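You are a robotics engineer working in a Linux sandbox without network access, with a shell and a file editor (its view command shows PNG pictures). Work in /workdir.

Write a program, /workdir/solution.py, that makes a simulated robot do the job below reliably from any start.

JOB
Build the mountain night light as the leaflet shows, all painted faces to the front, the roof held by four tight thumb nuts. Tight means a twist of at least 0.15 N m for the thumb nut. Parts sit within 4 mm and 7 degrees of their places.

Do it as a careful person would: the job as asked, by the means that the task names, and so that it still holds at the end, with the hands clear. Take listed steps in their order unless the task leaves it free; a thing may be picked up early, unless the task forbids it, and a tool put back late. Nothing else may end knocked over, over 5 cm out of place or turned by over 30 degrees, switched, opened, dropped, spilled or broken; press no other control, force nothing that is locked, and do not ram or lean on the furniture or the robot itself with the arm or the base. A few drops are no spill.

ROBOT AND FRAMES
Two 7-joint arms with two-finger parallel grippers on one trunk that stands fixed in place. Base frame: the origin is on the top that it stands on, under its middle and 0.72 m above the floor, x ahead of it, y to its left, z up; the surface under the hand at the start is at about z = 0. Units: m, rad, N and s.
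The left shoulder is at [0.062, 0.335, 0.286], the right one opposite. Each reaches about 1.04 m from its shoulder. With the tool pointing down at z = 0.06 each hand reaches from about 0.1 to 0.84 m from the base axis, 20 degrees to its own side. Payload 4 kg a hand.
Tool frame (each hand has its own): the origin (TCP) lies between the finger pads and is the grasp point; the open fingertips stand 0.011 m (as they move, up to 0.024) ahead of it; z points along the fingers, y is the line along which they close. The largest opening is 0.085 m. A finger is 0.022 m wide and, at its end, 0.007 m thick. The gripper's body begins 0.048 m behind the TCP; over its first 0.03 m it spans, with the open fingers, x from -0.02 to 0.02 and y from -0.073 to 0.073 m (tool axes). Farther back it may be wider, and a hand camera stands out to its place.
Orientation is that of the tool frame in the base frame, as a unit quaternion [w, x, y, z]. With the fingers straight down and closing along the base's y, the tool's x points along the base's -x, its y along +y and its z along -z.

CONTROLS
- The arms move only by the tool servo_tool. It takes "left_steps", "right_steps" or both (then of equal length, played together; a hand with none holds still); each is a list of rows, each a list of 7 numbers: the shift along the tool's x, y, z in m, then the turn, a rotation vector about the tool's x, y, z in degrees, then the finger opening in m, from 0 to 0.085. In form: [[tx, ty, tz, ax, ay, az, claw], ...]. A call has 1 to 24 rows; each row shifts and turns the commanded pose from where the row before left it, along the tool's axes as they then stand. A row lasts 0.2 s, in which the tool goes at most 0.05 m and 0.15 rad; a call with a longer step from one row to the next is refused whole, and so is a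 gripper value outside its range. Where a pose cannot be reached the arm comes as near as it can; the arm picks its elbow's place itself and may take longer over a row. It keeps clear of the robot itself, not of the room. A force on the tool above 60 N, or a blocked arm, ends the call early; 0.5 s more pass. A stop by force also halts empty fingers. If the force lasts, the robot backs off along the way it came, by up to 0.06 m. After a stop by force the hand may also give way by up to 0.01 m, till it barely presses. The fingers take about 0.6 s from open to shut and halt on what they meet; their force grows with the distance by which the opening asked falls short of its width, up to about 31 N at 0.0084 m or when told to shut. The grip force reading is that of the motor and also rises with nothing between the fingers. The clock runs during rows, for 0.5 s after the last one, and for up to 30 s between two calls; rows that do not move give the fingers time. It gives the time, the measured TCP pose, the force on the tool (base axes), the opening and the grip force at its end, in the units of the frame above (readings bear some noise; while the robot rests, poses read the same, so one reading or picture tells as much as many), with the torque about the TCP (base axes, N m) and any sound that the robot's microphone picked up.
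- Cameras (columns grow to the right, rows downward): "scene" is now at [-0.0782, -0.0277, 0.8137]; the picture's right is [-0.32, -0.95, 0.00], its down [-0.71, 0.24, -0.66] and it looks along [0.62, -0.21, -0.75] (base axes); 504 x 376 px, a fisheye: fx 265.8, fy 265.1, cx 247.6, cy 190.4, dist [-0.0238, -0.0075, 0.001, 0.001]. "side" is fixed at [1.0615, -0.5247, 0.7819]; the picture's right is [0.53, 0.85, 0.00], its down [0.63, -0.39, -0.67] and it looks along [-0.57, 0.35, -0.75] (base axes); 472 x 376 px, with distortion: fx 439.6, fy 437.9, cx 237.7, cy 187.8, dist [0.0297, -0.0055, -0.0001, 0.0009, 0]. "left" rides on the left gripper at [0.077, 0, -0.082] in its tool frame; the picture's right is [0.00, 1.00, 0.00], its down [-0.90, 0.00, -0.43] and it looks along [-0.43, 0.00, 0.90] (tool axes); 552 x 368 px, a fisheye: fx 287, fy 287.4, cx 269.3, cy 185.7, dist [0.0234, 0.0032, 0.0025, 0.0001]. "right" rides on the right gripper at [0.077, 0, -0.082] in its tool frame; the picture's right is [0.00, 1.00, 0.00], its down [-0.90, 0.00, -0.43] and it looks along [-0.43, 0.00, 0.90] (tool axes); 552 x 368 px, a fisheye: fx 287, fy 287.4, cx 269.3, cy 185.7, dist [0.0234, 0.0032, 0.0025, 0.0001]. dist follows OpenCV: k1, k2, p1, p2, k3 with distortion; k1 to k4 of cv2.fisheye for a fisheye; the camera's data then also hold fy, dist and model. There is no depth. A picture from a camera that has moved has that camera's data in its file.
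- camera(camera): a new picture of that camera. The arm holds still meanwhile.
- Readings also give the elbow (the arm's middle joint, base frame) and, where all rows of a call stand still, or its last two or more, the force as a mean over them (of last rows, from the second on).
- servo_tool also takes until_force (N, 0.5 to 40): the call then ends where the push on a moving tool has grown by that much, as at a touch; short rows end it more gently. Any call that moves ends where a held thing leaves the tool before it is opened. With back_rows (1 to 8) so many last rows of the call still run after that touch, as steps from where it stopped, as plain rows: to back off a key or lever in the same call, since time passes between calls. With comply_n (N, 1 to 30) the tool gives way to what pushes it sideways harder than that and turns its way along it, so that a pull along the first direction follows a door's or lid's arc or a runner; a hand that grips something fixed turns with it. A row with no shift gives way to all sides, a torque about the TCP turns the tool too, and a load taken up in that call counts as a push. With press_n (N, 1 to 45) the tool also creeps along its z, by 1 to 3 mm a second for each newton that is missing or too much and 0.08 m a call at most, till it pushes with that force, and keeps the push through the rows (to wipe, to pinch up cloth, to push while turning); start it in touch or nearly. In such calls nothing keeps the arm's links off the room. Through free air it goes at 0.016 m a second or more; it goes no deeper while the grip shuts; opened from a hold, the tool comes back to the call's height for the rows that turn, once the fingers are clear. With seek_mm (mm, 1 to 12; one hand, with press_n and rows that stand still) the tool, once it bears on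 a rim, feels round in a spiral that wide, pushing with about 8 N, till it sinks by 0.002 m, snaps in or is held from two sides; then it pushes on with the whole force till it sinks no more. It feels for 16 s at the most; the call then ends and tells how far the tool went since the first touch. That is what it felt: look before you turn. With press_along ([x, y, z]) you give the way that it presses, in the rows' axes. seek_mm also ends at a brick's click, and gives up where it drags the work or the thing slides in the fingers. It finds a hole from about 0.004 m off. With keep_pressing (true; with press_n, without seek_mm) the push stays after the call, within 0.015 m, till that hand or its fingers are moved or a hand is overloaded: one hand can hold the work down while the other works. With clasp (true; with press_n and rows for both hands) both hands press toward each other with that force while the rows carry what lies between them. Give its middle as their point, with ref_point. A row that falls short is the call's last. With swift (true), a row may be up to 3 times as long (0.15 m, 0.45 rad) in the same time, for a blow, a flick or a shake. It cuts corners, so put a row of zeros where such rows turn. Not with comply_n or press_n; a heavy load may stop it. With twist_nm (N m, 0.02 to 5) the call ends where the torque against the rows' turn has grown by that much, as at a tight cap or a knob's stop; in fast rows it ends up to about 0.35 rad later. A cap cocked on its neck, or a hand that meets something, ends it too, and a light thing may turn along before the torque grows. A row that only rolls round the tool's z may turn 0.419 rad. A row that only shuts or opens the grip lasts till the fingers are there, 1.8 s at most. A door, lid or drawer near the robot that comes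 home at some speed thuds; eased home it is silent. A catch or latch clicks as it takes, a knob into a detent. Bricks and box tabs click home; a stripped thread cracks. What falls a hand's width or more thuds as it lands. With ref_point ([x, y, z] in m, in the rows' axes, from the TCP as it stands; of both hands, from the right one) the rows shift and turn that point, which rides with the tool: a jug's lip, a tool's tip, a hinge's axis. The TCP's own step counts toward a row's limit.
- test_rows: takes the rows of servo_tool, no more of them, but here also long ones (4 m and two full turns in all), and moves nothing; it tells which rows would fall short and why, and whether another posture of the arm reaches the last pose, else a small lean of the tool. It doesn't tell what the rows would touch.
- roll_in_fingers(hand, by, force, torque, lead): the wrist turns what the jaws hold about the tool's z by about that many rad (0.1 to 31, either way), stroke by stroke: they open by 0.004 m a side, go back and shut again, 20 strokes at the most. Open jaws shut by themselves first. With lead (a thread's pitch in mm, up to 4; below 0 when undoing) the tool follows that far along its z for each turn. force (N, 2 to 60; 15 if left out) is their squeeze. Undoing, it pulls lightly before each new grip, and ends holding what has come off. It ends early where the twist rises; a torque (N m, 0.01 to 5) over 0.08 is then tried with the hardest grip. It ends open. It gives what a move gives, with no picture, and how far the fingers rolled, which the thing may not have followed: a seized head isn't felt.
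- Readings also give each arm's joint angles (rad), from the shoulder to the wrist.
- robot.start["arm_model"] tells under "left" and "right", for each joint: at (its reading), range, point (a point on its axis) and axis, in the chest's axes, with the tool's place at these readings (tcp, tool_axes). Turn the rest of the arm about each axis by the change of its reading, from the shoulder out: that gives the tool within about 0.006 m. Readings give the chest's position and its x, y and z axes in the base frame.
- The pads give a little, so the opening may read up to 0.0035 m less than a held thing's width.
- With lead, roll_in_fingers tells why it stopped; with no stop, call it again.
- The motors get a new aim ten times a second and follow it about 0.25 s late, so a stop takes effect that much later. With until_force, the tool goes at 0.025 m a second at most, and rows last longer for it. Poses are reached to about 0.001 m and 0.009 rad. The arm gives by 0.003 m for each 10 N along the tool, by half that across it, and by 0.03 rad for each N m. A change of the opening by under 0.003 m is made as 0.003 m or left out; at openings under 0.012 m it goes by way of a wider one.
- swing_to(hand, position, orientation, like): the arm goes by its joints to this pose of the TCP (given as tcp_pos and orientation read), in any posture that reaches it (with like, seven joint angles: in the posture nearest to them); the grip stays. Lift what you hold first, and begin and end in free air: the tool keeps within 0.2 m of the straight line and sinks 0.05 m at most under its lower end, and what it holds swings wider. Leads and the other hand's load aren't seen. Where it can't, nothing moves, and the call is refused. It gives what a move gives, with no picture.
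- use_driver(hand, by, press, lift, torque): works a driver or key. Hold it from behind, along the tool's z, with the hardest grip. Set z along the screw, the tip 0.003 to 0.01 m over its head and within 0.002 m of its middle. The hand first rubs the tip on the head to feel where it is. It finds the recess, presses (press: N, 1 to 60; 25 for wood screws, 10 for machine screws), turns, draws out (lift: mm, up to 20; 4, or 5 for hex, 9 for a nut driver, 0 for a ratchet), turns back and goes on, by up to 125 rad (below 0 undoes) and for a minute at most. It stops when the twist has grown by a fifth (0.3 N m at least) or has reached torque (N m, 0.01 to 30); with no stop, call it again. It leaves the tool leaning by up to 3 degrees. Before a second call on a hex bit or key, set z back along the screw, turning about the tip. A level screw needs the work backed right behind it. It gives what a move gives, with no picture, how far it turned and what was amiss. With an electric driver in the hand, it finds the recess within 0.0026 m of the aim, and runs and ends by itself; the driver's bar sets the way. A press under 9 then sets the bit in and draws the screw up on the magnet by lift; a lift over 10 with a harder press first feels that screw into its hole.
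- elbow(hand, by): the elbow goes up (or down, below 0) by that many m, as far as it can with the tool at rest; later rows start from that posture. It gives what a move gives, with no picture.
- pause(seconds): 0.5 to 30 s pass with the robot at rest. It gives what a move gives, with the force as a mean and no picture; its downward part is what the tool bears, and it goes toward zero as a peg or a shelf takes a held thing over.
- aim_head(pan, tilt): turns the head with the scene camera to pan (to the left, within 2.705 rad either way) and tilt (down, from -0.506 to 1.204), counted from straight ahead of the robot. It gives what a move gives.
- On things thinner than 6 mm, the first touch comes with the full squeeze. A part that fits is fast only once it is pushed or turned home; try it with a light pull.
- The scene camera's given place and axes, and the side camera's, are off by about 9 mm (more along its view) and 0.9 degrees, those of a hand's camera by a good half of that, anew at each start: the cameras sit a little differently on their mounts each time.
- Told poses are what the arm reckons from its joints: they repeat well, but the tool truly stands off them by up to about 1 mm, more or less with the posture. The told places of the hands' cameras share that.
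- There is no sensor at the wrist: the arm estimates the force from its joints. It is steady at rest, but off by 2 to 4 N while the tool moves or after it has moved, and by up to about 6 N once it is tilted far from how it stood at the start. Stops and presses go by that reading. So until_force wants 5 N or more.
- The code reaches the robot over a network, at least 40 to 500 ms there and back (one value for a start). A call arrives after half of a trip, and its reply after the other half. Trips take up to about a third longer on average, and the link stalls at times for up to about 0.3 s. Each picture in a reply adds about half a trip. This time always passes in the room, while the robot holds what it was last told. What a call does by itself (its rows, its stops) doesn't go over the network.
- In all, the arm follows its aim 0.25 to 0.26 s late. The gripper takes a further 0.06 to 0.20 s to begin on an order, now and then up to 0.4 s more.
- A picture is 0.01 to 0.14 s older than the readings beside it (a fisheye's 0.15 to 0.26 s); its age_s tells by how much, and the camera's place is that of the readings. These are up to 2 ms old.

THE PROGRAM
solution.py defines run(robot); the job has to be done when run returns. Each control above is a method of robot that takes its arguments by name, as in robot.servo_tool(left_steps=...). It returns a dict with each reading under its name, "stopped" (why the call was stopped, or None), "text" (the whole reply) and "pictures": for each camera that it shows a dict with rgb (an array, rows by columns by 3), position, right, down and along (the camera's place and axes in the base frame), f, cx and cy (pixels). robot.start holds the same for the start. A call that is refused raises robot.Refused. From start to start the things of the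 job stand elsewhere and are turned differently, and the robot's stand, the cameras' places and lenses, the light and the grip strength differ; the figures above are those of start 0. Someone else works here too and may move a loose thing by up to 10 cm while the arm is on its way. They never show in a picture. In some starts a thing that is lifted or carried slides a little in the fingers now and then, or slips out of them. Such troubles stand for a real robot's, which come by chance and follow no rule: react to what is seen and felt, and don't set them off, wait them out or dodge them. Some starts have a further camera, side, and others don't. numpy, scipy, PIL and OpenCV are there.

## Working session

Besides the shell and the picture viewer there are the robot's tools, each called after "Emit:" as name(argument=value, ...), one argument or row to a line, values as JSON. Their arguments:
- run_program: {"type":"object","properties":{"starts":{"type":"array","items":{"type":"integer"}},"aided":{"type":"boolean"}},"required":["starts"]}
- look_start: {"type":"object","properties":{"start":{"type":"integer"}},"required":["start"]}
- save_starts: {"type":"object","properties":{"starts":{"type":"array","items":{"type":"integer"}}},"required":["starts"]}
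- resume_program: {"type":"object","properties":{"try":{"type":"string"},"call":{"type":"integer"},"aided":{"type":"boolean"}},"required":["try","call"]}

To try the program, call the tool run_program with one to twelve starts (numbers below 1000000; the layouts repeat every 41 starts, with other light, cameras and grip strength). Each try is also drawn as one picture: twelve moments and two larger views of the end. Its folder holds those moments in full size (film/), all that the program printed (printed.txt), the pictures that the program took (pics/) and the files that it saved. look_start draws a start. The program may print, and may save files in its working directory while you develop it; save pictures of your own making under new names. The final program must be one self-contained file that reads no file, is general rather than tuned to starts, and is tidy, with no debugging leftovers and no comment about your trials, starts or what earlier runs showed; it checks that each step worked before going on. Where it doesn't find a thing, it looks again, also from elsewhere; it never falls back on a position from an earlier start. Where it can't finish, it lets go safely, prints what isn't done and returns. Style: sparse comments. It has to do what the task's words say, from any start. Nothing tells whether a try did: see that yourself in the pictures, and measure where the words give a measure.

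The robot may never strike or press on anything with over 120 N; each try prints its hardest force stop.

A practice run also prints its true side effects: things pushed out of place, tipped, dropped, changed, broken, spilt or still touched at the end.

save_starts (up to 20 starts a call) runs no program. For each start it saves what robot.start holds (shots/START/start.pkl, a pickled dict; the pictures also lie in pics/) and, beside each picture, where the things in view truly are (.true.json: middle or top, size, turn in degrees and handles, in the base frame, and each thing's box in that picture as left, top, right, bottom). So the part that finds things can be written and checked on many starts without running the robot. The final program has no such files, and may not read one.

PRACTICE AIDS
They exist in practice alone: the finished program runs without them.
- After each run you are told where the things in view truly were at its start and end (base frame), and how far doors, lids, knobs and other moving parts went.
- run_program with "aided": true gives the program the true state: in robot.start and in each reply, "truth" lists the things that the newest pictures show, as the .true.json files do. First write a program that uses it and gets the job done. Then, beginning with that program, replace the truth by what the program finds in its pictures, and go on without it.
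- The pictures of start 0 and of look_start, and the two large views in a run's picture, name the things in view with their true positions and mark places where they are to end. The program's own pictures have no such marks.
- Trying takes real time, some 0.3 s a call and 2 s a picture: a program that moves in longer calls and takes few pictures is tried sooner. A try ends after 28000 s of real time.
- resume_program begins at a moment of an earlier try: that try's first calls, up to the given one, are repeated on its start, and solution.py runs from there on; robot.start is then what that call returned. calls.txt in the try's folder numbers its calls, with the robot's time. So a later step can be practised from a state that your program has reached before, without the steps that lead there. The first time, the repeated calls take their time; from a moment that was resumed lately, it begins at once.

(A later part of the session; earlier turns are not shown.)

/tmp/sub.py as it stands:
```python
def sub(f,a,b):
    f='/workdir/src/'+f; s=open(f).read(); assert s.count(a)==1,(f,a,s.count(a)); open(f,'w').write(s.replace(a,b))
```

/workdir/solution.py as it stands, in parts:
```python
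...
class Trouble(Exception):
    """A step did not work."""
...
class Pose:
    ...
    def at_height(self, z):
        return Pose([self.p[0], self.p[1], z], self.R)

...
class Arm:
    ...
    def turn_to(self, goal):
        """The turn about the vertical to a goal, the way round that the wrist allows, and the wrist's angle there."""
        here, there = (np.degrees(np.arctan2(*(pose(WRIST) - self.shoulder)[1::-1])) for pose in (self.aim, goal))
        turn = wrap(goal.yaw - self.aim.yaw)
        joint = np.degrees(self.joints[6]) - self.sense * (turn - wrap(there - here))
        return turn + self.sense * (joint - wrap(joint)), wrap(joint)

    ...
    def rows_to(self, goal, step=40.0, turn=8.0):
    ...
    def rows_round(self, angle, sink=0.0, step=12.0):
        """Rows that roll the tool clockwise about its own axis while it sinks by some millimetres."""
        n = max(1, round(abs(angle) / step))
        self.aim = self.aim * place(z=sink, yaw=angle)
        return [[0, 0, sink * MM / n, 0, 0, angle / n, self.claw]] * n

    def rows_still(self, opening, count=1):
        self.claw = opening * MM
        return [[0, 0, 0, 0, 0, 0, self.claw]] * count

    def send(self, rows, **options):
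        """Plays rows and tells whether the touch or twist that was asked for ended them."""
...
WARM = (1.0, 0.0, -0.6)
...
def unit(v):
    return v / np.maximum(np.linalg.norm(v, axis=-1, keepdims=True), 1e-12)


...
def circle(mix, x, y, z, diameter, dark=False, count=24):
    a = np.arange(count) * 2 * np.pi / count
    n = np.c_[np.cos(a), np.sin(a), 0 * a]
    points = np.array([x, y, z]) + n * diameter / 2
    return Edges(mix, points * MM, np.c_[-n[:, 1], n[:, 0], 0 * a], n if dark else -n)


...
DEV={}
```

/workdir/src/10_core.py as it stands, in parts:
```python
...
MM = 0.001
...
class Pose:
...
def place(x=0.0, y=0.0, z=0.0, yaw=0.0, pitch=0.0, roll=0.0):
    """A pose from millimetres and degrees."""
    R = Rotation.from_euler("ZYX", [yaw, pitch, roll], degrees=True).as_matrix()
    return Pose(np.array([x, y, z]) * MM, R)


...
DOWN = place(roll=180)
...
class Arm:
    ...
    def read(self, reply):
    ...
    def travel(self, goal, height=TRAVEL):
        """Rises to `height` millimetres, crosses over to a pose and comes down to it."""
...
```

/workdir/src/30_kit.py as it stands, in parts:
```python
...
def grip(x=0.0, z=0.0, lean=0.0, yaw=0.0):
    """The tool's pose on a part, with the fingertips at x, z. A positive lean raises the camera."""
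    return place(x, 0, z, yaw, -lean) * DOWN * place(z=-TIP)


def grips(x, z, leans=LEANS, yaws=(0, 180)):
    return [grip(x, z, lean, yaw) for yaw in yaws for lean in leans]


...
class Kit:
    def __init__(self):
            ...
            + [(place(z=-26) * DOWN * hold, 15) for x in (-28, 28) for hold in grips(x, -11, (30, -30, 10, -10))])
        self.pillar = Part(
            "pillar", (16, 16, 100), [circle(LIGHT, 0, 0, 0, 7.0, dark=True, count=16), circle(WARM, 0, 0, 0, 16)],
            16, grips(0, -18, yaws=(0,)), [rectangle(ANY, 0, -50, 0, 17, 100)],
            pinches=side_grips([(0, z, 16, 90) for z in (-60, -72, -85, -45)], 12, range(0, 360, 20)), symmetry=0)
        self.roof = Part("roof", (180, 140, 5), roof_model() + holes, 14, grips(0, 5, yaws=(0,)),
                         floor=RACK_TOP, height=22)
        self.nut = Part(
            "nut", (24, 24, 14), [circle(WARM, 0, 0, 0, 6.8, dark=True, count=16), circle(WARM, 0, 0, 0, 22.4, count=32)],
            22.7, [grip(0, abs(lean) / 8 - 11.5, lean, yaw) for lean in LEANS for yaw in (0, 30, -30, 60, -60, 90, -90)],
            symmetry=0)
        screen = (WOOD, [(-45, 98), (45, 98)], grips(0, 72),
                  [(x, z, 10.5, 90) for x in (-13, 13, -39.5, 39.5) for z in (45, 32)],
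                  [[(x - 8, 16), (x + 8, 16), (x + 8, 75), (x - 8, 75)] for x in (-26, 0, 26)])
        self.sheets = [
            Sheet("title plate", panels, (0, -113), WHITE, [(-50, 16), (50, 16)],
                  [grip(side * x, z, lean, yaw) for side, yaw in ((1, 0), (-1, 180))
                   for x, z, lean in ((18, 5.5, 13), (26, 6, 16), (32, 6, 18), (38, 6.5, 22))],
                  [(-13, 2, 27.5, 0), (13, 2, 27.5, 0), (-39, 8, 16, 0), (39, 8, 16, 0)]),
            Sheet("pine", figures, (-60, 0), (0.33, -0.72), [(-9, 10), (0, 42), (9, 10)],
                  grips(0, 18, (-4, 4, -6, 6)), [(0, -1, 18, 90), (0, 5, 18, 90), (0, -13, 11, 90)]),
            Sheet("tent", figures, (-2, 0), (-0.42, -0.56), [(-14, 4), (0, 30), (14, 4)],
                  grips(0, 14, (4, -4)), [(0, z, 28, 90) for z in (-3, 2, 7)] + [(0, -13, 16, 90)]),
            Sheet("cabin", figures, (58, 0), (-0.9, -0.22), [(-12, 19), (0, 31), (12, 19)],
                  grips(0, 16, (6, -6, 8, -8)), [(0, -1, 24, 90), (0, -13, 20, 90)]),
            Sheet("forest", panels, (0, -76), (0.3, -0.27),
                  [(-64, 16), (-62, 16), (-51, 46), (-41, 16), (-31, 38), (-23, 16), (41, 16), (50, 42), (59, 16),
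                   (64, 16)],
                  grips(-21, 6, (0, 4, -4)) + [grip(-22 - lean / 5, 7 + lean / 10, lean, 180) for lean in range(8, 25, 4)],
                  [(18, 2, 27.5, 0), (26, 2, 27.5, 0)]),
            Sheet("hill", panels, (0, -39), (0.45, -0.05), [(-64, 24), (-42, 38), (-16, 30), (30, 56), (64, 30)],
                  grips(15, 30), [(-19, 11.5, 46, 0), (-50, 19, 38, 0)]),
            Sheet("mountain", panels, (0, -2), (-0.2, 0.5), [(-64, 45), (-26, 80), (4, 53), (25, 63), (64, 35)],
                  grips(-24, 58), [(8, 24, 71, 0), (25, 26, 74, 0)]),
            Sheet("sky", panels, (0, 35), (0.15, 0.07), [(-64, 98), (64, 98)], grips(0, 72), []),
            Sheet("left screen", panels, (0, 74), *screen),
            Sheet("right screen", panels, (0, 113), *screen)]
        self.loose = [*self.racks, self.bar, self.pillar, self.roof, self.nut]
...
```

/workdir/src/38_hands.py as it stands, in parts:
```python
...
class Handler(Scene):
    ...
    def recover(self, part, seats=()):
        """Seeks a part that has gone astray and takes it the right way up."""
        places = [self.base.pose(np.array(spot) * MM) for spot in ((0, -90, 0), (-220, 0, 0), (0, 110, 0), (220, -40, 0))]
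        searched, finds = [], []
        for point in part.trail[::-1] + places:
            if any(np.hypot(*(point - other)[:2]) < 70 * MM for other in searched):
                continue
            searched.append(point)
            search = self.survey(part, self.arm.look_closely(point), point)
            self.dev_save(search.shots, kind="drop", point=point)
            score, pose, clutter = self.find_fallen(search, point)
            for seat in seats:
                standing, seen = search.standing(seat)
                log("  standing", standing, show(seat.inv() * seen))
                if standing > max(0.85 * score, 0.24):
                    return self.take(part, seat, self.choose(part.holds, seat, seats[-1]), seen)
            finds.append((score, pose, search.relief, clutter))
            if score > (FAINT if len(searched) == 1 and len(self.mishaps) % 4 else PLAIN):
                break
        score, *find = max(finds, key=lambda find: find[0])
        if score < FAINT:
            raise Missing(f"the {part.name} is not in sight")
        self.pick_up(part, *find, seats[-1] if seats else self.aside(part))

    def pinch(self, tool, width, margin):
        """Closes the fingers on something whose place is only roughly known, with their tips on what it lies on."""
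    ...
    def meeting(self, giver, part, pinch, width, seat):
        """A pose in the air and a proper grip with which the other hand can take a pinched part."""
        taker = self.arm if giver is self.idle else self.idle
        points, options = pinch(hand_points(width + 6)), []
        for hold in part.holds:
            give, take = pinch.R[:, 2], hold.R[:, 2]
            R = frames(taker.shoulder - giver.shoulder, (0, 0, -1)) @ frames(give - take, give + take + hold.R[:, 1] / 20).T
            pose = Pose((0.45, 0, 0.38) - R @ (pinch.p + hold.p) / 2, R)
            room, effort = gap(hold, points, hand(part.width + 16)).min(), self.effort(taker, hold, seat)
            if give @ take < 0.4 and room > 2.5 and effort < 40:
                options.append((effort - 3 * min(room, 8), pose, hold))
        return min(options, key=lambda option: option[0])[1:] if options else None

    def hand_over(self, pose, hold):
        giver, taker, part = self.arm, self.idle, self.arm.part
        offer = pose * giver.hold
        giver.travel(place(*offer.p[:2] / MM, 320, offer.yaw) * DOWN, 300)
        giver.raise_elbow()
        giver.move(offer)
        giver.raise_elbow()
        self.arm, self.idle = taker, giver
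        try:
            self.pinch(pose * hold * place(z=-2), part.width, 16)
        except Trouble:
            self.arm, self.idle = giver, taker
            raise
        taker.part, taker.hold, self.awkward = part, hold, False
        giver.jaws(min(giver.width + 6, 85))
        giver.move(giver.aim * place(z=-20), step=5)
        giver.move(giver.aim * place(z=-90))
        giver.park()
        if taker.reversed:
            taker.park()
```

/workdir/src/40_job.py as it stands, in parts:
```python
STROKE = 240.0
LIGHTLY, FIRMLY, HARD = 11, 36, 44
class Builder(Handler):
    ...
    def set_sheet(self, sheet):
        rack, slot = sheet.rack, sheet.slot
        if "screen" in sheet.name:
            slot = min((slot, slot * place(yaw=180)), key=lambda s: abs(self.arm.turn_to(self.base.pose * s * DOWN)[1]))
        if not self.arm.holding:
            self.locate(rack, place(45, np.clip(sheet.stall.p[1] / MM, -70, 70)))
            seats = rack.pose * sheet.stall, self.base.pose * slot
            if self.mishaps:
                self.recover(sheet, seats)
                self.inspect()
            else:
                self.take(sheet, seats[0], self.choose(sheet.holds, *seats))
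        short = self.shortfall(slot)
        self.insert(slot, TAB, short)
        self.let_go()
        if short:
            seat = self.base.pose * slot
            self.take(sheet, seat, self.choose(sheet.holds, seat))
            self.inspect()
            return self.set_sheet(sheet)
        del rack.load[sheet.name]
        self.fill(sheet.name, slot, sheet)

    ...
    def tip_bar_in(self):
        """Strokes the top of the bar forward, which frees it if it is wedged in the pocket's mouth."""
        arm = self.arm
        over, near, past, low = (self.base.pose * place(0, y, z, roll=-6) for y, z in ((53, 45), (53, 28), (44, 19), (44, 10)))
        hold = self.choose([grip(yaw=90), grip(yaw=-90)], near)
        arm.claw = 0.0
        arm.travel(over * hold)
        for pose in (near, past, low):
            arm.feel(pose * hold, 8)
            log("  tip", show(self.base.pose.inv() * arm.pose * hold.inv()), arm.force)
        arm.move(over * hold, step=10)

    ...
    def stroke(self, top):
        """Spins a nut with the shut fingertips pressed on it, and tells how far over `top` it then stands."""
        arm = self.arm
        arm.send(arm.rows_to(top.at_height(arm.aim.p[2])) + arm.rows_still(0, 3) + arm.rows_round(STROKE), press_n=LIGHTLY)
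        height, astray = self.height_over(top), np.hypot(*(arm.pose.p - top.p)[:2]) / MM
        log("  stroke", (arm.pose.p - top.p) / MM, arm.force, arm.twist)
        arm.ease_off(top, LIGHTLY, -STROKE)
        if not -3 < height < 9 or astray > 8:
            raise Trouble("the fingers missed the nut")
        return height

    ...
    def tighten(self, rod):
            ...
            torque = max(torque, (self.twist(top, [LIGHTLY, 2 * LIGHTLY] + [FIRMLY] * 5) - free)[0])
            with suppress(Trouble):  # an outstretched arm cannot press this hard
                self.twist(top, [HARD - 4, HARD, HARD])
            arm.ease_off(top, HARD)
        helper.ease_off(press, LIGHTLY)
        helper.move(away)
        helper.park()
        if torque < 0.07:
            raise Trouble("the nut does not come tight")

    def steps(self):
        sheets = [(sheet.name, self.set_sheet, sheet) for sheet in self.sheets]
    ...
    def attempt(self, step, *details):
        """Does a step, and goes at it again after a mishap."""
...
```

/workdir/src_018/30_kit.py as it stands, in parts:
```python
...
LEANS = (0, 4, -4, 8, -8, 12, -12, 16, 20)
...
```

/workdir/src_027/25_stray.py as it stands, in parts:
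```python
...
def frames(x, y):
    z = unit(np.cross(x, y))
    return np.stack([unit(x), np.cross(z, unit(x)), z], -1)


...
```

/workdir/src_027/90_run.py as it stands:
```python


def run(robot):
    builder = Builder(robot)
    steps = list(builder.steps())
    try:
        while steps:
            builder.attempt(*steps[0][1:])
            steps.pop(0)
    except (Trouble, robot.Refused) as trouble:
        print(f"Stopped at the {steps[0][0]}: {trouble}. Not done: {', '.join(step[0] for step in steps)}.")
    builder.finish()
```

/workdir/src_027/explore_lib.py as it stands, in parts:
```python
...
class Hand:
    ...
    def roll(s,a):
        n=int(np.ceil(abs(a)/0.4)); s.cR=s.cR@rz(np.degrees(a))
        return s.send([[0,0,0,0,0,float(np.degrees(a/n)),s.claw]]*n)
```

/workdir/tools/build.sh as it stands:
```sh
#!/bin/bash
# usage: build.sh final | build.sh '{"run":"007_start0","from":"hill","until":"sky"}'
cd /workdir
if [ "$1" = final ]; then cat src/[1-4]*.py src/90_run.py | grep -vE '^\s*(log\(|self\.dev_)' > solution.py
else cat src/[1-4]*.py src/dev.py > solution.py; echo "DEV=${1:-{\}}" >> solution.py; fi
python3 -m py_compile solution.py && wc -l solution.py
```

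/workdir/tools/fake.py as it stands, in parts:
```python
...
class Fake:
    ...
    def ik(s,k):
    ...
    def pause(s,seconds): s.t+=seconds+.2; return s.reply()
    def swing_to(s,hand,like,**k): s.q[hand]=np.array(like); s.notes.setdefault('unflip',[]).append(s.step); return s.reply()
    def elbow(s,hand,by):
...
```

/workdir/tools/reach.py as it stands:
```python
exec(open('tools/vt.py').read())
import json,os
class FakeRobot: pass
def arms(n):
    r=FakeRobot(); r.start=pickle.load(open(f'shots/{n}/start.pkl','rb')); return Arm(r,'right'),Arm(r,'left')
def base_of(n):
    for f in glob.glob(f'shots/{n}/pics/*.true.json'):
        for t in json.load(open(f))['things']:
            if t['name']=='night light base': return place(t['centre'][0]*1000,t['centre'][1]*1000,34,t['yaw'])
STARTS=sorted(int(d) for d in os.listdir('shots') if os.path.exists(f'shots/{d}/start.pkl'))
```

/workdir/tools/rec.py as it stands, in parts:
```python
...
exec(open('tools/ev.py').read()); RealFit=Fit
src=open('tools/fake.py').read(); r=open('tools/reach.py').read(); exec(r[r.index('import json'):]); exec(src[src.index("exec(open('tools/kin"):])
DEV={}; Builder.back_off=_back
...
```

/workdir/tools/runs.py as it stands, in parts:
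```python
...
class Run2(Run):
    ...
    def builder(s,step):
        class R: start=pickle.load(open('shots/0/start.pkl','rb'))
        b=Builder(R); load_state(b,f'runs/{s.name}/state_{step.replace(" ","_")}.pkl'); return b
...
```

```bash
cd /workdir; cat src/25_stray.py; python3 -m pyflakes --version; cat /tmp/r1.txt | cut -c1-260
```

```text
FACE = place(roll=90)
RARE = 0.1


def slopes(picture):
    return np.array([cv2.Sobel(picture, cv2.CV_32F, 1, 0), cv2.Sobel(picture, cv2.CV_32F, 0, 1)]) / 8


def likeness(rgb, tint):
    """How alike some colours are to a tint, which is the log of green over red and of blue over green."""
    off = np.diff(np.log(rgb + 10), axis=-1) - tint
    return np.exp(-0.5 * (off ** 2).sum(-1) / (0.08 + 0.2 * np.hypot(*tint)) ** 2)


class Relief:
    """The heights round a place, in millimetres, for each square millimetre."""

    def __init__(self, centre, radius):
        self.centre, self.corner, self.size = centre, centre[:2] / MM - radius, 2 * radius
        self.cells = np.dstack(np.meshgrid(*[np.arange(self.size) + 0.5] * 2)) + self.corner
        self.heights = np.zeros((self.size, self.size), np.float32)

    def index(self, points):
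        i = (points[..., :2] / MM - self.corner).astype(int).clip(0, self.size - 1)
        return i[..., 1], i[..., 0]

    def add_floor(self, shots, tint, height):
        """Raises all that has some tint, and gives the corners of its outline."""
        points = np.dstack([self.cells, np.full_like(self.heights, height)]) * MM
        votes = cv2.medianBlur(np.uint8(sum(likeness(shot.colours(points), tint) > 0.5 for shot in shots)), 5)
        self.heights = np.maximum(self.heights, np.float32(height) * (votes >= 2))
        sure = points[votes >= votes.max() - 1]
        return sure[cv2.convexHull(np.float32(sure[:, :2] / MM), returnPoints=False)[:, 0]]

    def add_box(self, box):
        local = (self.cells * MM - box.pose.p[:2]) @ box.pose.R[:2, :2]
        inside = ((local > box.low[:2]) & (local < box.high[:2])).all(-1)
        self.heights[inside] = np.maximum(self.heights[inside], (box.pose.p[2] + box.high[2]) / MM)

    def add_points(self, points):
        np.maximum.at(self.heights, self.index(points), points[:, 2] / MM)

    def widened(self, millimetres):
        wider = copy(self)
        disc = cv2.getStructuringElement(cv2.MORPH_ELLIPSE, (2 * millimetres + 1,) * 2)
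        wider.heights = cv2.dilate(self.heights, disc)
        return wider

    def under(self, points):
        """How far some points stand over it."""
        return points[..., 2] / MM - self.heights[self.index(points)]


def edge_cloud(shots, centre, radius):
    """Points on the edges round a place, at the heights at which the shots agree best."""
    area = Relief(centre, radius)
    coarse = area.cells[2::5, 2::5]
    pictures = [cv2.GaussianBlur(shot.rgb @ np.float32(OPPONENTS).T, (0, 0), 0.6) for shot in shots]
    best, crest = np.zeros_like(area.heights), np.zeros(area.heights.shape, bool)
    for z in np.arange(-6.0, 165.0):
        points = np.dstack([coarse, np.full(coarse.shape[:2], z)]) * MM
        signs = total = 0
        for shot, picture in zip(shots, pictures):
            uv = cv2.resize(np.float32(shot.project(points)), best.shape)
            slope = np.dstack(slopes(cv2.remap(picture, uv, None, cv2.INTER_LINEAR, borderMode=cv2.BORDER_REPLICATE)))
            total = total + slope
            signs = signs + slope / np.sqrt(np.einsum("ijk,ijk->ij", slope, slope) + 36)[..., None]
        accord, strength = (np.sqrt(np.einsum("ijk,ijk->ij", v, v)) / len(shots) for v in (signs, total))
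        support = cv2.GaussianBlur(accord ** 4, (0, 0), 1.5)
        better = support > best
        best[better], area.heights[better] = support[better], z
        crest[better] = ((accord > 0.7) & (strength > 0.8 * cv2.dilate(strength, None)))[better]
    points = np.c_[area.cells[crest], area.heights[crest]] * MM
    return points[KDTree(points).query_ball_point(points, 4 * MM, return_length=True) >= 7]


def frames(x, y):
    z = unit(np.cross(x, y))
    return np.stack([unit(x), np.cross(z, unit(x)), z], -1)


def surface(boxes, spacing):
    grids = [np.meshgrid(*[np.linspace(a, b, int((b - a) / spacing) + 2) for a, b in zip(*box)]) for box in boxes]
    faces = [np.stack(grid, -1).take([0, -1], axis).reshape(-1, 3) for grid in grids for axis in range(3)]
    return np.unique(np.vstack(faces), axis=0) * MM


class Search:
    """Seeks a part's flat outline, in any attitude, in several shots. Poses are arrays of places and axes.

    Edges that run along the `rims` of other things are left out, and so is what lies behind their `walls`.
    """

    def __init__(self, shots, part, relief, rims, walls):
        self.shots, self.part, self.relief, self.props = shots, part, relief, relief.widened(3)
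        self.points, self.along, self.inward = (np.concatenate([getattr(edges, name) for edges in part.outline])
                                                for name in ("points", "along", "up"))
        self.tints = np.array([[likeness(shot.rgb, tint) for tint in part.tints] for shot in shots])
        self.tints *= 1 + (self.tints.mean((0, 2, 3), keepdims=True) < RARE)
        self.tensors, self.depths, self.random = [], [], np.random.default_rng(0)
        rims = np.hstack([np.linspace(corners, np.roll(corners, 1, 0), 400) for corners in rims])
        for shot in shots:
            tensor = np.dstack(doubled(*slopes(shot.rgb @ np.float32(OPPONENTS).T)).sum(-1))
            uv, known, depth = shot.project(rims), np.zeros_like(tensor), np.ones(tensor.shape[:2], np.float32)
            known[shot.pixels(uv)] = -doubled(*unit(np.gradient(uv, axis=0)).T).T
            tensor[(unit(tensor) * unit(cv2.GaussianBlur(known, (9, 9), 0))).sum(-1) > 0.88] = 0
            hiding = np.vstack([walls, shot.tool(surface(hand(shot.opening)[len(PALM):], 1))])
            np.minimum.at(depth, shot.pixels(shot.project(hiding)), np.linalg.norm(hiding - shot.eye.p, axis=1))
            self.tensors.append(tensor)
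            self.depths.append(cv2.erode(depth, None) + 8 * MM)

    def standing(self, seat):
        """The score and the pose of a sheet that stands, or leans a little, with its tab hidden in a seat."""
        poses = [seat * place(0, 0, -TAB / 2, roll=lean) * place(z=TAB / 2) * FACE for lean in np.arange(-9, 9.1, 0.5)]
        some = np.flatnonzero(self.points[:, 1] >= 0)
        score = self.looks(np.array([pose.p for pose in poses]), np.array([pose.R for pose in poses]), 1.1, some)
        return score.max(), poses[score.argmax()] * FACE.inv()

    def looks(self, p, R, blur, some):
        """How well the pictures, all of them, show some points of the outline."""
        world, along, inward = (v[some] @ R.transpose(0, 2, 1) for v in (self.points, self.along, self.inward))
        total = weight = 0
        for shot, tensor, depth, tints in zip(self.shots, self.tensors, self.depths, self.tints):
            field = cv2.GaussianBlur(tensor, (0, 0), blur)
            size = np.linalg.norm(field, axis=-1)
            field /= (0.5 * size + 0.5 * cv2.dilate(size, None) + 30)[..., None]
            facing = (unit(shot.eye.p - p) * R[:, :, 2]).sum(1, keepdims=True)
            near = world + (p + R[:, :, 2] * np.sign(facing) * self.part.rim / 2 * MM)[:, None]
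            uv, ahead, inside = (shot.project(near + shift * MM) for shift in (0, along, 3 * inward))
            length = np.linalg.norm(ahead - uv, axis=-1) + 1e-9
            edge = np.maximum(-(doubled(*(ahead - uv).T).T * field[shot.pixels(uv)]).sum(-1), 0) / length
            tint = tints[(((facing > 0) & (self.points[some, 1] >= 0)).astype(int), *shot.pixels(inside))]
            seen = np.linalg.norm(near - shot.eye.p, axis=-1) < depth[shot.pixels(uv)]
            found, expected = (seen * edge * (0.3 + 0.7 * tint)).mean(1), ((0.3 + 0.7 * seen) * length).mean(1)
            clear = np.minimum(abs(facing[:, 0]) / 0.3, 1)
            total, weight = total + clear * np.sqrt(found * expected), weight + clear * expected + 0.05
        return (total / weight) ** 2

    def undersides(self, p, R, some):
        return self.points[some] @ R.transpose(0, 2, 1) + (p - abs(R[:, 2]) * [0, 0, self.part.width / 2 * MM])[:, None]

    def scores(self, p, R, blur, count):
        """Poses count for less if they slant, would topple, are sunk in other things or lie far from the place."""
        some = np.linspace(0, len(self.points), count, endpoint=False).astype(int)
        world = self.undersides(p, R, some)
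        sides = (world - world.mean(1, keepdims=True)) @ circle(ANY, 0, 0, 0, 1, count=12).up.T > -2 * MM
        drop = np.where(sides, self.props.under(world)[..., None], np.inf).min(1).max(1)
        sunk = np.clip(-self.relief.under(world) / 3 - 0.3, 0, 2).mean(1)
        far = np.hypot(*(world.mean(1) - self.relief.centre).T[:2]) - np.ptp(self.points[:, 1]) - 15 * MM
        slant = np.minimum(np.sort(abs(R[:, 2]))[:, 1] / 4, 0.07)
        doubt = 0.93 + slant + np.maximum(drop - 3 * blur, 0) / 20 + np.clip(far / (70 * MM), 0, 0.6)
        return self.looks(p, R, blur, some) * (1 - sunk) / doubt

    def tumbles(self, origin, count):
        """Poses in which the part may come to rest after a short fall: on its foot, on an edge or on a face."""
        random = self.random
        angles = np.c_[random.normal(origin.yaw, 10, count), random.choice([0, 90, 90, 180], count),
                       random.uniform(0, 360, count) * random.integers(2, size=count)]
        R = Rotation.from_euler("ZXZ", angles, degrees=True).as_matrix()
        p = origin(random.normal(0, [20 * MM, 25 * MM, 0], (count, 3))) - R @ self.points.mean(0)
        p[:, 2] -= self.relief.under(self.undersides(p, R, slice(None, None, 3))).min(1) * MM
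        return p, R

    def guesses(self, cloud, odds, count):
        """Poses that lay some edge of the outline along some edge of the cloud."""
        random = self.random
        first, second = random.choice(len(cloud), (2, count), p=odds / odds.sum())
        on = random.integers(len(self.points), size=count)
        signs = random.choice([-1, 1], (2, count, 1))
        ways = np.array([np.linalg.svd(cloud[near] - cloud[near].mean(0))[2][0]
                         for near in KDTree(cloud).query_ball_point(cloud, 7 * MM)])[first]
        planes = unit(np.array([cloud[second] - cloud[first], np.cross(ways, [0, 0, 1]), 0 * ways + [0, 0, 1], 0 * ways]))
        across = np.choose(random.integers(4, size=(count, 1)), planes) + random.normal(0, 0.05, (count, 3))
        own = frames(self.along[on], np.cross([0, 0, 1], self.along[on]))
        R = frames(ways * signs[0], across * signs[1]) @ own.transpose(0, 2, 1)
        upper = self.points[on] + np.sign(R[:, 2]) * [0, 0, self.part.rim / 2 * MM]
        return cloud[first] - np.einsum("nij,nj->ni", R, upper), R

    def best(self, p, R):
        """Breeds better poses from the best of some guesses; gives the winner's score and pose."""
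        order = np.argsort(-np.concatenate([self.scores(p[n:n + 5000], R[n:n + 5000], 2.2, 30)
                                            for n in range(0, len(p), 5000)]))
        middle, radius = self.points.mean(0), self.points.std(0).max()
        for keep, stride, blur in ((400, 2.5, 2.2), (300, 2, 2.2), (200, 1.5, 1.6), (150, 1.5, 1.6), (100, 1, 1.1),
                                   (60, 1, 1.1), (40, 0.7, 0.8), (20, 0.5, 0.8), (12, 0.4, 0.8), (8, 0.3, 0.8)):
            brood = min(10000 // keep, 200)
            p, R = (np.repeat(v[order[:keep]], brood, 0) for v in (p, R))
            noise = self.random.normal(0, stride * MM, (len(p), 6)) * (np.arange(len(p)) % brood > 0)[:, None]
            turned = Rotation.from_rotvec(noise[:, 3:] / radius).as_matrix() @ R
            p, R = p + noise[:, :3] + (R - turned) @ middle, turned
            score = self.scores(p, R, blur, 50).reshape(-1, brood)
            order = (score.argmax(1) + brood * np.arange(len(score)))[np.argsort(-score.max(1))]
        return score.max(), Pose(p[order[0]], R[order[0]]) * FACE.inv()
0/91 title plate      fallen 0.36 [-242. -116.   -3.   -0.    0.   -0.] 1694;     pick up 14 43.74 right True [-29.  -0.  29. 180. -22. 180.] 4.0 [ 245. -297.   60. -178.  -22. -180.];   right 54 s 10 cpu {}
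0/990 tent      fallen 0.29 [   2. -121.   -6.    3.   -2.    2.] 496;   right 43 s 10 cpu {}
python3.13: No module named pyflakes
```

```bash
cd /workdir; ps aux | grep rec.py | head -3 | cut -c1-150; sleep 200; cat /tmp/r1.txt | cut -c1-260
```

```text
agent     9073  0.0  0.0   7696  3180 ?        S    13:12   0:00 timeout 560 python3 tools/rec.py 0/91 0/990 0/1101 10/115 10/245 11/131 11/223 19/157
agent     9134  0.0  0.0   4320  2652 ?        S    13:12   0:00 grep rec.py
0/91 title plate      fallen 0.36 [-242. -116.   -3.   -0.    0.   -0.] 1694;     pick up 14 43.74 right True [-29.  -0.  29. 180. -22. 180.] 4.0 [ 245. -297.   60. -178.  -22. -180.];   right 54 s 10 cpu {}
0/990 tent      fallen 0.29 [   2. -121.   -6.    3.   -2.    2.] 496;   right 43 s 10 cpu {}
0/1101 hill      fallen 0.58 [-246.  -45.   -0.   -0.   -1.    2.] 3072;     pick up 33 28.86 right True [ 15.   0.  54.   0.   0. 180.] 4.0 [ 284. -234.   88.    2.   -1. -178.];   right 49 s 11 cpu {}
10/115 pine      fallen 0.64 [ -87. -121.  -11.  177.  -68. -174.] 1146;     pick up 12 58.63 right False [  19.    0.   -1. -180.   90.    0.] 4.0 [ 445. -289.   41.    9.  -22.  178.];   TROUBLE a pose is out of reach;   left 53 s 10 cpu {'SHORT': 1}
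10/245 forest      fallen 0.55 [-237.  -90.   -2.   -0.    1.    1.] 1385;     pick up 31 11.81 right True [-20.  -0.  32. 180.  -8. 180.] 4.0 [ 279. -272.   64. -175.   -9.  179.];   right 54 s 10 cpu {}
11/131 tent      fallen 0.33 [  -4. -121.   -2.   -9.   -1.    6.] 2158;     pick up 24 21.01 left True [  2.  -0.  38. 180.  -4. 180.] 4.0 [ 539. -100.   70. -143.   -3.  174.];   left 51 s 10 cpu {}
11/223 forest      fallen 0.71 [-250.  -75.   -5.   -2.    2.  -39.] 1068;     pick up 8 55.71 right False [ 26. -22.   2. 180.   0.  90.] 27.5 [ 424. -170.   43. -136.   -2.  129.];     shove right 100 0 90 25;   TROUBLE the hand cannot get at it;   right 32 
19/157 cabin      fallen 0.47 [  58. -131.   -2.   -2.   -0.    1.] 373;     pick up 15 10.67 right True [ -3.   0.  40.   0.  -6. 180.] 4.0 [ 508. -299.   72.   -0.   -6. -179.];   right 47 s 10 cpu {}
19/268 mountain      fallen 0.36 [-241.  -21.  -13.    0.   -0.   90.] 2048;     pick up 10 71.59 right False [ 29.  15.  26. -16.   0.  90.] 74 [ 224. -230.   37.    2.   16.  180.];     shove right 20 210 90 0;   TROUBLE the hand cannot get at it;   right 16
3/110 pine      fallen 0.44 [ -53. -133.   -1.   -2.   -1.   -0.] 1027;     pick up 23 1.74 left True [  2.   0.  42.   0.   4. 180.] 4.0 [ 540. -130.   75.   38.    3.  180.];   left 46 s 10 cpu {}
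3/506 cabin      fallen 0.37 [  62. -121.   -3.   -1.   -0.   -2.] 956;     pick up 28 16.34 left True [ -3.   0.  40.   0.  -8. 180.] 4.0 [616. -49.  71.  39.  -8. 178.];   left 46 s 10 cpu {}
3/658 forest      fallen 0.47 [-240.  -86.   -1.   -0.   -0.    2.] 1269;     pick up 56 12.85 left True [-23.   0.  30.   0.  -4. 180.] 4.0 [ 350. -232.   64.   40.   -4. -178.];   left 48 s 11 cpu {}
4/91 title plate      fallen 0.29 [-242. -161.  -27.  178.   -1. -103.] 1592;     pick up 8 87.83 right False [-25. -23.   2. 150.   0.  90.] 27.5 [ 262. -318.   29.    9.   30. -165.];   left 78 s 11 cpu {}
4/363 pine      fallen 0.59 [ -55. -133.   -2.   -1.    1.   -1.] 559;     pick up 20 4.48 right True [  2.   0.  42.   0.   4. 180.] 4.0 [ 424. -272.   74.    2.    5.  179.];   right 47 s 10 cpu {}
60/90 title plate      fallen 0.36 [-238. -100.  -10.    0.    0.   92.] 2052;   TROUBLE the hand cannot get at it;   right 3 s 13 cpu {}
7/89 title plate      fallen 0.35 [-242.  -92.    2.  180.   -0. -155.] 984;   TROUBLE the hand cannot get at it;   left 4 s 10 cpu {}
7/388 cabin      fallen 0.46 [  61. -122.   -3.   -0.    0.   -2.] 589;     pick up 30 3.98 left True [ -3.   0.  40.   0.  -8. 180.] 4.0 [622.  -8.  71.  51.  -8. 178.];   left 47 s 9 cpu {}
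7/788 light bar      fallen 0.48 [  -1.  164.  -22.   -2.   -2. -160.] 3765;     pick up 22 51.22 right False [  32.    0.  -39. -180.   10.    0.] 15 [ 394.  139.   49. -128.   -7.  160.];   left 115 s 10 cpu {'SHORT': 2}
```

```bash
cd /workdir; (STEP=rec RUN=026 timeout 300 python3 tools/rec.py 7/788 2>&1 | cut -c1-140 | grep -B3 -A2 BAD > /tmp/r2.txt &); STEP=rec RUN=026 timeout 300 python3 tools/rec.py 10/115 2>&1 | cut -c1-140 | tail -16; sleep 3; echo; cat /tmp/r2.txt
```

```text
right 10 [ 445. -289.  110.    9.  -22.  178.] [ 12.  19.   5. 136.  -1.   2.   2.] 1 
right 19 [450. -22. 320. -88.  -0. 180.] [  41.   26.    6.   70.   -2.   84. -124.] 2 
right 6 [ 450.  -22.  371.  -88.   47. -177.] [ 11.  13.  -1.  98. -51.  66. -80.] -1 
left 24 [ 448.   75.  438.  -92.  -47. -177.] [127. -36.  83.  91.  -0.  61.  57.] 53 
left 2 [ 449.   49.  414.  -92.  -47. -177.] [153. -13. 141.  94. -41.  69.  92.] 9 
left 19 [ 450.   22.  389.  -92.  -47. -177.] [157. -15. 140.  97. -40.  63.  92.] 11 
left 1 [ 450.   22.  389.  -92.  -47. -177.] [157. -15. 140.  97. -40.  63.  92.] 11 
left 3 [ 450.   22.  389.  -92.  -47. -177.] [157. -15. 140.  97. -40.  63.  92.] 11 
right 3 [ 450.  -22.  371.  -88.   47. -177.] [ 11.  13.  -1.  98. -51.  66. -80.] -1 
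right 4 [ 450.  -37.  385.  -88.   47. -177.] [ 10.  12.  -0.  96. -50.  69. -81.] 0 
right 3 [ 448. -103.  446.  -88.   47. -177.] [  3.   9.   4.  89. -48.  84. -82.] 1 
right 12 [ 380. -560.  400.  -80.   -0. -180.] [-20.  11.  21.  78.  -4.  92. -40.] 5 
left 24 [383. 538. 400.  73.  -2. 179.] [109.  -9. 137.  82.   7.  89. -44.] 7 
left 1 [380. 560. 400.  80.   0. 180.] [109. -13. 139.  78.   8.  92. -50.] 10 
left 18 [981. 234. 337.  63. -10. 173.] [ 11.  65.  62.   7. -53.  98. -65.] -54 BAD
   TROUBLE a pose is out of reach;   left 53 s 10 cpu {'SHORT': 1}

right 24 [425.  33. 313.  84.  -3. 173.] [43. 24. -7. 76.  7. 74. 34.] -4 
right 11 [442. -29. 320.  -1.  -0. 180.] [ 45.  25.  11.  73.  -5.  83. -35.] 5 
right 12 [442. -29. 385.  -1.  35. -91.] [ -1.  29.   1. 118. -89.  90.  22.] 0 
left 20 [ 457.  101.  375. -179.  -35.  -91.] [-173.  -36. -149.  113.  -84.  114. -156.] -18 BAD
left 2 [ 457.   66.  375. -179.  -35.  -91.] [-171.  -34. -153.  114.  -87.  109. -157.] -16 
left 19 [ 458.   28.  375. -179.  -35.  -91.] [-167.  -34. -155.  115.  -91.  105. -158.] -15 
--
right 4 [442. -49. 386.  -1.  35. -91.] [ -3.  29.   2. 117. -87.  92.  22.] 0 
right 3 [ 441. -139.  386.   -1.   35.  -91.] [-13.  31.   6. 115. -77. 102.  22.] 3 
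right 13 [ 380. -560.  400.  -80.   -0. -180.] [-14.  11.  28.  78.  -5.  92. -38.] 8 
left 21 [380. 560. 400.  80.  -0. 180.] [-175.  -19. -116.   76.  -17.   95.  -24.] -27 BAD
left 15 [727. 305. 144. 104.  -9. 171.] [ 21.  55.  35.  55. -19.  69. -98.] -29 
left 24 [722. 284. 134. 103.  -9. 171.] [ 23.  56.  35.  57. -19.  67. -99.] -28 
```

```bash
cd /workdir; python3 - <<'E'
exec(open('/tmp/sub.py').read())
sub('38_hands.py','''        offer = pose * giver.hold
''','''        offer, target = pose * giver.hold, pose * hold * place(z=-2)
''')
sub('38_hands.py','''        self.arm, self.idle = taker, giver
        try:
            self.pinch(pose * hold * place(z=-2), part.width, 16)
''','''        taker.travel(place(500, taker.rest.p[1] / MM / 2, 400, target.yaw) * DOWN)
        self.arm, self.idle = taker, giver
        try:
            self.pinch(target, part.width, 16)
''')
s=open('tools/fake.py').read()
s=s.replace("s.q[hand]=np.array(like); s.notes","s.q[hand]=np.array(like); s.cmd[hand]=Pose(k['position'],Rotation.from_quat(np.roll(k['orientation'],-1)).as_matrix()); [s.ik(hand) for _ in range(5)]; s.notes")
open('tools/fake.py','w').write(s)
E
tools/build.sh '{}'
(STEP=rec RUN=026 timeout 300 python3 tools/rec.py 7/788 4/91 2>&1 | cut -c1-140 | grep "^left\|cpu" | awk '!s[$3$4$5]++' > /tmp/r2.txt &); STEP=rec RUN=026 timeout 300 python3 tools/rec.py 10/115 2>&1 | cut -c1-140 | grep "^left\|cpu"| awk '!s[$3$4$5]++' | head -12; sleep 16; echo; cat /tmp/r2.txt | grep -A4 "500\.\|cpu"
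```

```text
1822 solution.py
left 22 [ 500.  280.  400.  -92.    0. -180.] [23. 18. 26. 69. -8. 95. 93.] -11 
left 6 [ 448.   75.  438.  -92.  -47. -177.] [ 20.  10.  19.  90. -51.  82.  98.] -4 
left 2 [ 449.   49.  414.  -92.  -47. -177.] [ 22.  11.  17.  93. -52.  76.  99.] -4 
left 19 [ 450.   22.  389.  -92.  -47. -177.] [ 25.  13.  16.  96. -53.  71. 100.] -4 
left 12 [ 517. -148.  228. -170.   -4. -180.] [ 47.  59.  12.  25. -14.  99. 128.] -9 
left 2 [ 515. -114.  288. -170.   -4.  180.] [ 45.  54.  12.  24. -13. 105. 129.] -9 
left 2 [ 488. -153.  268. -170.   -4.  180.] [ 49.  56.  12.  25. -14. 102. 125.] -9 
left 23 [ 487. -203.  228.    5.   -4. -180.] [ 61.  60.  40.  27. -31.  96. -48.] -34 
   left 79 s 10 cpu {}

left 9 [ 500.  280.  400. -179.    0. -180.] [-16.  22. -37.  67.  13.  95. 161.] 18 
left 12 [ 457.  101.  375. -179.  -35.  -91.] [-55.  63. -78. 112. -44.  42. 175.] 64 
left 2 [ 457.   66.  375. -179.  -35.  -91.] [-51.  66. -81. 113. -45.  35. 175.] 67 
left 19 [ 458.   28.  375. -179.  -35.  -91.] [-46.  68. -84. 114. -45.  27. 175.] 71 
left 1 [ 458.   29.  375. -179.  -35.  -91.] [-46.  68. -84. 114. -45.  28. 175.] 71 
--
   left 82 s 10 cpu {}
left 6 [469.  68. 423.  23.  19. 144.] [ 24.  15.  21.  83. -46.  84. -28.] -7 
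left 2 [469.  45. 397.  23.  19. 144.] [ 26.  16.  20.  86. -47.  79. -27.] -6 
left 19 [469.  21. 368.  23.  19. 144.] [ 28.  17.  19.  89. -48.  73. -26.] -6 
left 1 [469.  21. 369.  23.  19. 144.] [ 28.  17.  19.  89. -48.  73. -26.] -6 
```

```bash
cd /workdir; python3 - <<'E'
exec(open('/tmp/sub.py').read())
sub('90_run.py','''            builder.attempt(*steps[0][1:])
            steps.pop(0)
''','''            builder.attempt(*steps[0][1:])
            name = steps.pop(0)[0]
            if builder.mishaps:
                print(f"Done after a mishap: {name} ({'; '.join(builder.mishaps)}).")
''')
sub('90_run.py','Stopped at the {steps','Stopped at {steps')
sub('40_job.py','''            raise Trouble("the nut does not come tight")
''','''            raise Trouble("the nut does not come tight")
        print(f"The fingers slip on the nut at about {torque:.2f} N m.")
''')
E
cat > tools/lint.py <<'E'
import ast,builtins,re
s=open('solution.py').read(); t=ast.parse(s)
loads={n.id for n in ast.walk(t) if isinstance(n,ast.Name) and isinstance(n.ctx,ast.Load)}|{n.attr for n in ast.walk(t) if isinstance(n,ast.Attribute) and isinstance(n.ctx,ast.Load)}
stores={n.id for n in ast.walk(t) if isinstance(n,ast.Name) and isinstance(n.ctx,ast.Store)}|{n.name for n in ast.walk(t) if isinstance(n,(ast.FunctionDef,ast.ClassDef,ast.ExceptHandler)) and n.name}|{a.asname or a.name for n in ast.walk(t) if isinstance(n,(ast.Import,ast.ImportFrom)) for a in n.names}|{n.arg for n in ast.walk(t) if isinstance(n,ast.arg)}
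attrs={n.attr for n in ast.walk(t) if isinstance(n,ast.Attribute) and isinstance(n.ctx,ast.Store)}
print('unused',sorted((stores|attrs)-loads))
print('undefined',sorted({n.id for n in ast.walk(t) if isinstance(n,ast.Name)}-stores-set(dir(builtins))))
for f in ast.walk(t):
    if isinstance(f,ast.FunctionDef):
        L={n.id for n in ast.walk(f) if isinstance(n,ast.Name) and isinstance(n.ctx,ast.Load)}; S={n.id for n in ast.walk(f) if isinstance(n,ast.Name) and isinstance(n.ctx,ast.Store)}|{a.arg for a in f.args.args}
        if S-L-{'_'}: print(f.name,S-L-{'_'})
print('long',[(i+1,len(l)) for i,l in enumerate(s.split('\n')) if len(l)>120]); print(re.findall(r'.*(?:DEV|dev_|log\(|#).*',s))
E
tools/build.sh final; python3 tools/lint.py
```

```text
1716 solution.py
unused ['_', '__call__', '__mul__', 'run']
undefined []
long [(785, 122), (916, 122), (917, 121), (936, 123), (1269, 122), (1375, 124), (1481, 127), (1560, 123)]
['    off = np.diff(np.log(rgb + 10), axis=-1) - tint', "# The kit, in millimetres. Each thing's frame has x along its length, y to the back and z up.", '            with suppress(Trouble):  # an outstretched arm cannot press this hard']
```

```bash
cd /workdir; python3 - <<'E'
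exec(open('/tmp/sub.py').read())
sub('25_stray.py','''        planes = unit(np.array([cloud[second] - cloud[first], np.cross(ways, [0, 0, 1]), 0 * ways + [0, 0, 1], 0 * ways]))
''','''        up = 0 * ways + [0, 0, 1]
        planes = unit(np.array([cloud[second] - cloud[first], np.cross(ways, up), up, 0 * up]))
''')
sub('30_kit.py','''            "nut", (24, 24, 14), [circle(WARM, 0, 0, 0, 6.8, dark=True, count=16), circle(WARM, 0, 0, 0, 22.4, count=32)],
            22.7, [grip(0, abs(lean) / 8 - 11.5, lean, yaw) for lean in LEANS for yaw in (0, 30, -30, 60, -60, 90, -90)],
''','''            "nut", (24, 24, 14),
            [circle(WARM, 0, 0, 0, 6.8, dark=True, count=16), circle(WARM, 0, 0, 0, 22.4, count=32)], 22.7,
            [grip(0, abs(lean) / 8 - 11.5, lean, yaw) for lean in LEANS for yaw in (0, 30, -30, 60, -60, 90, -90)],
''')
sub('30_kit.py','''                  grips(-21, 6, (0, 4, -4)) + [grip(-22''','''                  grips(-21, 6, (0, 4, -4))
                  + [grip(-22''')
sub('38_hands.py','''        places = [self.base.pose(np.array(spot) * MM) for spot in ((0, -90, 0), (-220, 0, 0), (0, 110, 0), (220, -40, 0))]
''','''        places = [(self.base.pose * place(*spot)).p for spot in ((0, -90), (-220, 0), (0, 110), (220, -40))]
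''')
sub('38_hands.py','''            R = frames(taker.shoulder - giver.shoulder, (0, 0, -1)) @ frames(give - take, give + take + hold.R[:, 1] / 20).T
''','''            between = frames(give - take, give + take + hold.R[:, 1] / 20)
            R = frames(taker.shoulder - giver.shoulder, (0, 0, -1)) @ between.T
''')
sub('40_job.py','''            slot = min((slot, slot * place(yaw=180)), key=lambda s: abs(self.arm.turn_to(self.base.pose * s * DOWN)[1]))
''','''            slot = min((slot, slot * place(yaw=180)),
                       key=lambda seat: abs(self.arm.turn_to(self.base.pose * seat * DOWN)[1]))
''')
sub('40_job.py','''        over, near, past, low = (self.base.pose * place(0, y, z, roll=-6) for y, z in''','''        over, near, past, low = (self.base.pose * place(0, y, z, roll=-6)
                                 for y, z in''')
sub('40_job.py','''        arm.send(arm.rows_to(top.at_height(arm.aim.p[2])) + arm.rows_still(0, 3) + arm.rows_round(STROKE), press_n=LIGHTLY)
''','''        rows = arm.rows_to(top.at_height(arm.aim.p[2])) + arm.rows_still(0, 3) + arm.rows_round(STROKE)
        arm.send(rows, press_n=LIGHTLY)
''')
E
tools/build.sh '{}'; timeout 300 python3 tools/fake.py 0 3 2>&1 | grep -v "slip on" | cut -c1-300;  RUN=027 timeout 250 python3 tools/rec.py 70/221 | cut -c1-250; tools/build.sh final; python3 tools/lint.py; rm -rf src_028; cp -r src src_028; cp solution.py /workdir/src_028/final.txt; ls shots | sort -n | tr '\n' ' '
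```

```text
1830 solution.py
0 3 right 1124 {'jump': (42, 'title plate'), 'swivel': (33, 'light bar'), 'j6': (108, 'tightening nut 1'), '-j6': (-19, 'tightening nut 2'), '-j2': (12, 'mountain'), 'flip': ('right', 'hill')}
3 40 left 1096 {'jump': (17, 'pillar 2'), 'swivel': (65, 'survey'), 'j6': (104, 'tightening nut 1'), '-j6': (-8, 'tightening nut 2'), '-j2': (11, 'tightening nut 2'), 'flip': ('right', 'tightening nut 2')}
70/221 cabin      fallen 0.36 [  24. -131.    8. -173.  -43.  166.] 722;     pick up 25 39.5 right False [ 18.   0. -21. 180.  30.  -0.] 4.0 [ 551. -131.   69.   39.   14. -170.];   left 94 s 10 cpu {}
1723 solution.py
unused ['_', '__call__', '__mul__', 'run']
undefined []
long []
['    off = np.diff(np.log(rgb + 10), axis=-1) - tint', "# The kit, in millimetres. Each thing's frame has x along its length, y to the back and z up.", '            with suppress(Trouble):  # an outstretched arm cannot press this hard']
0 1 2 3 4 5 6 7 8 9 10 11 12 13 14 15 16 17 18 19 20 21 22 23 25 26 27 28 29 31 32 33 34 35 36 37 38 39 
```

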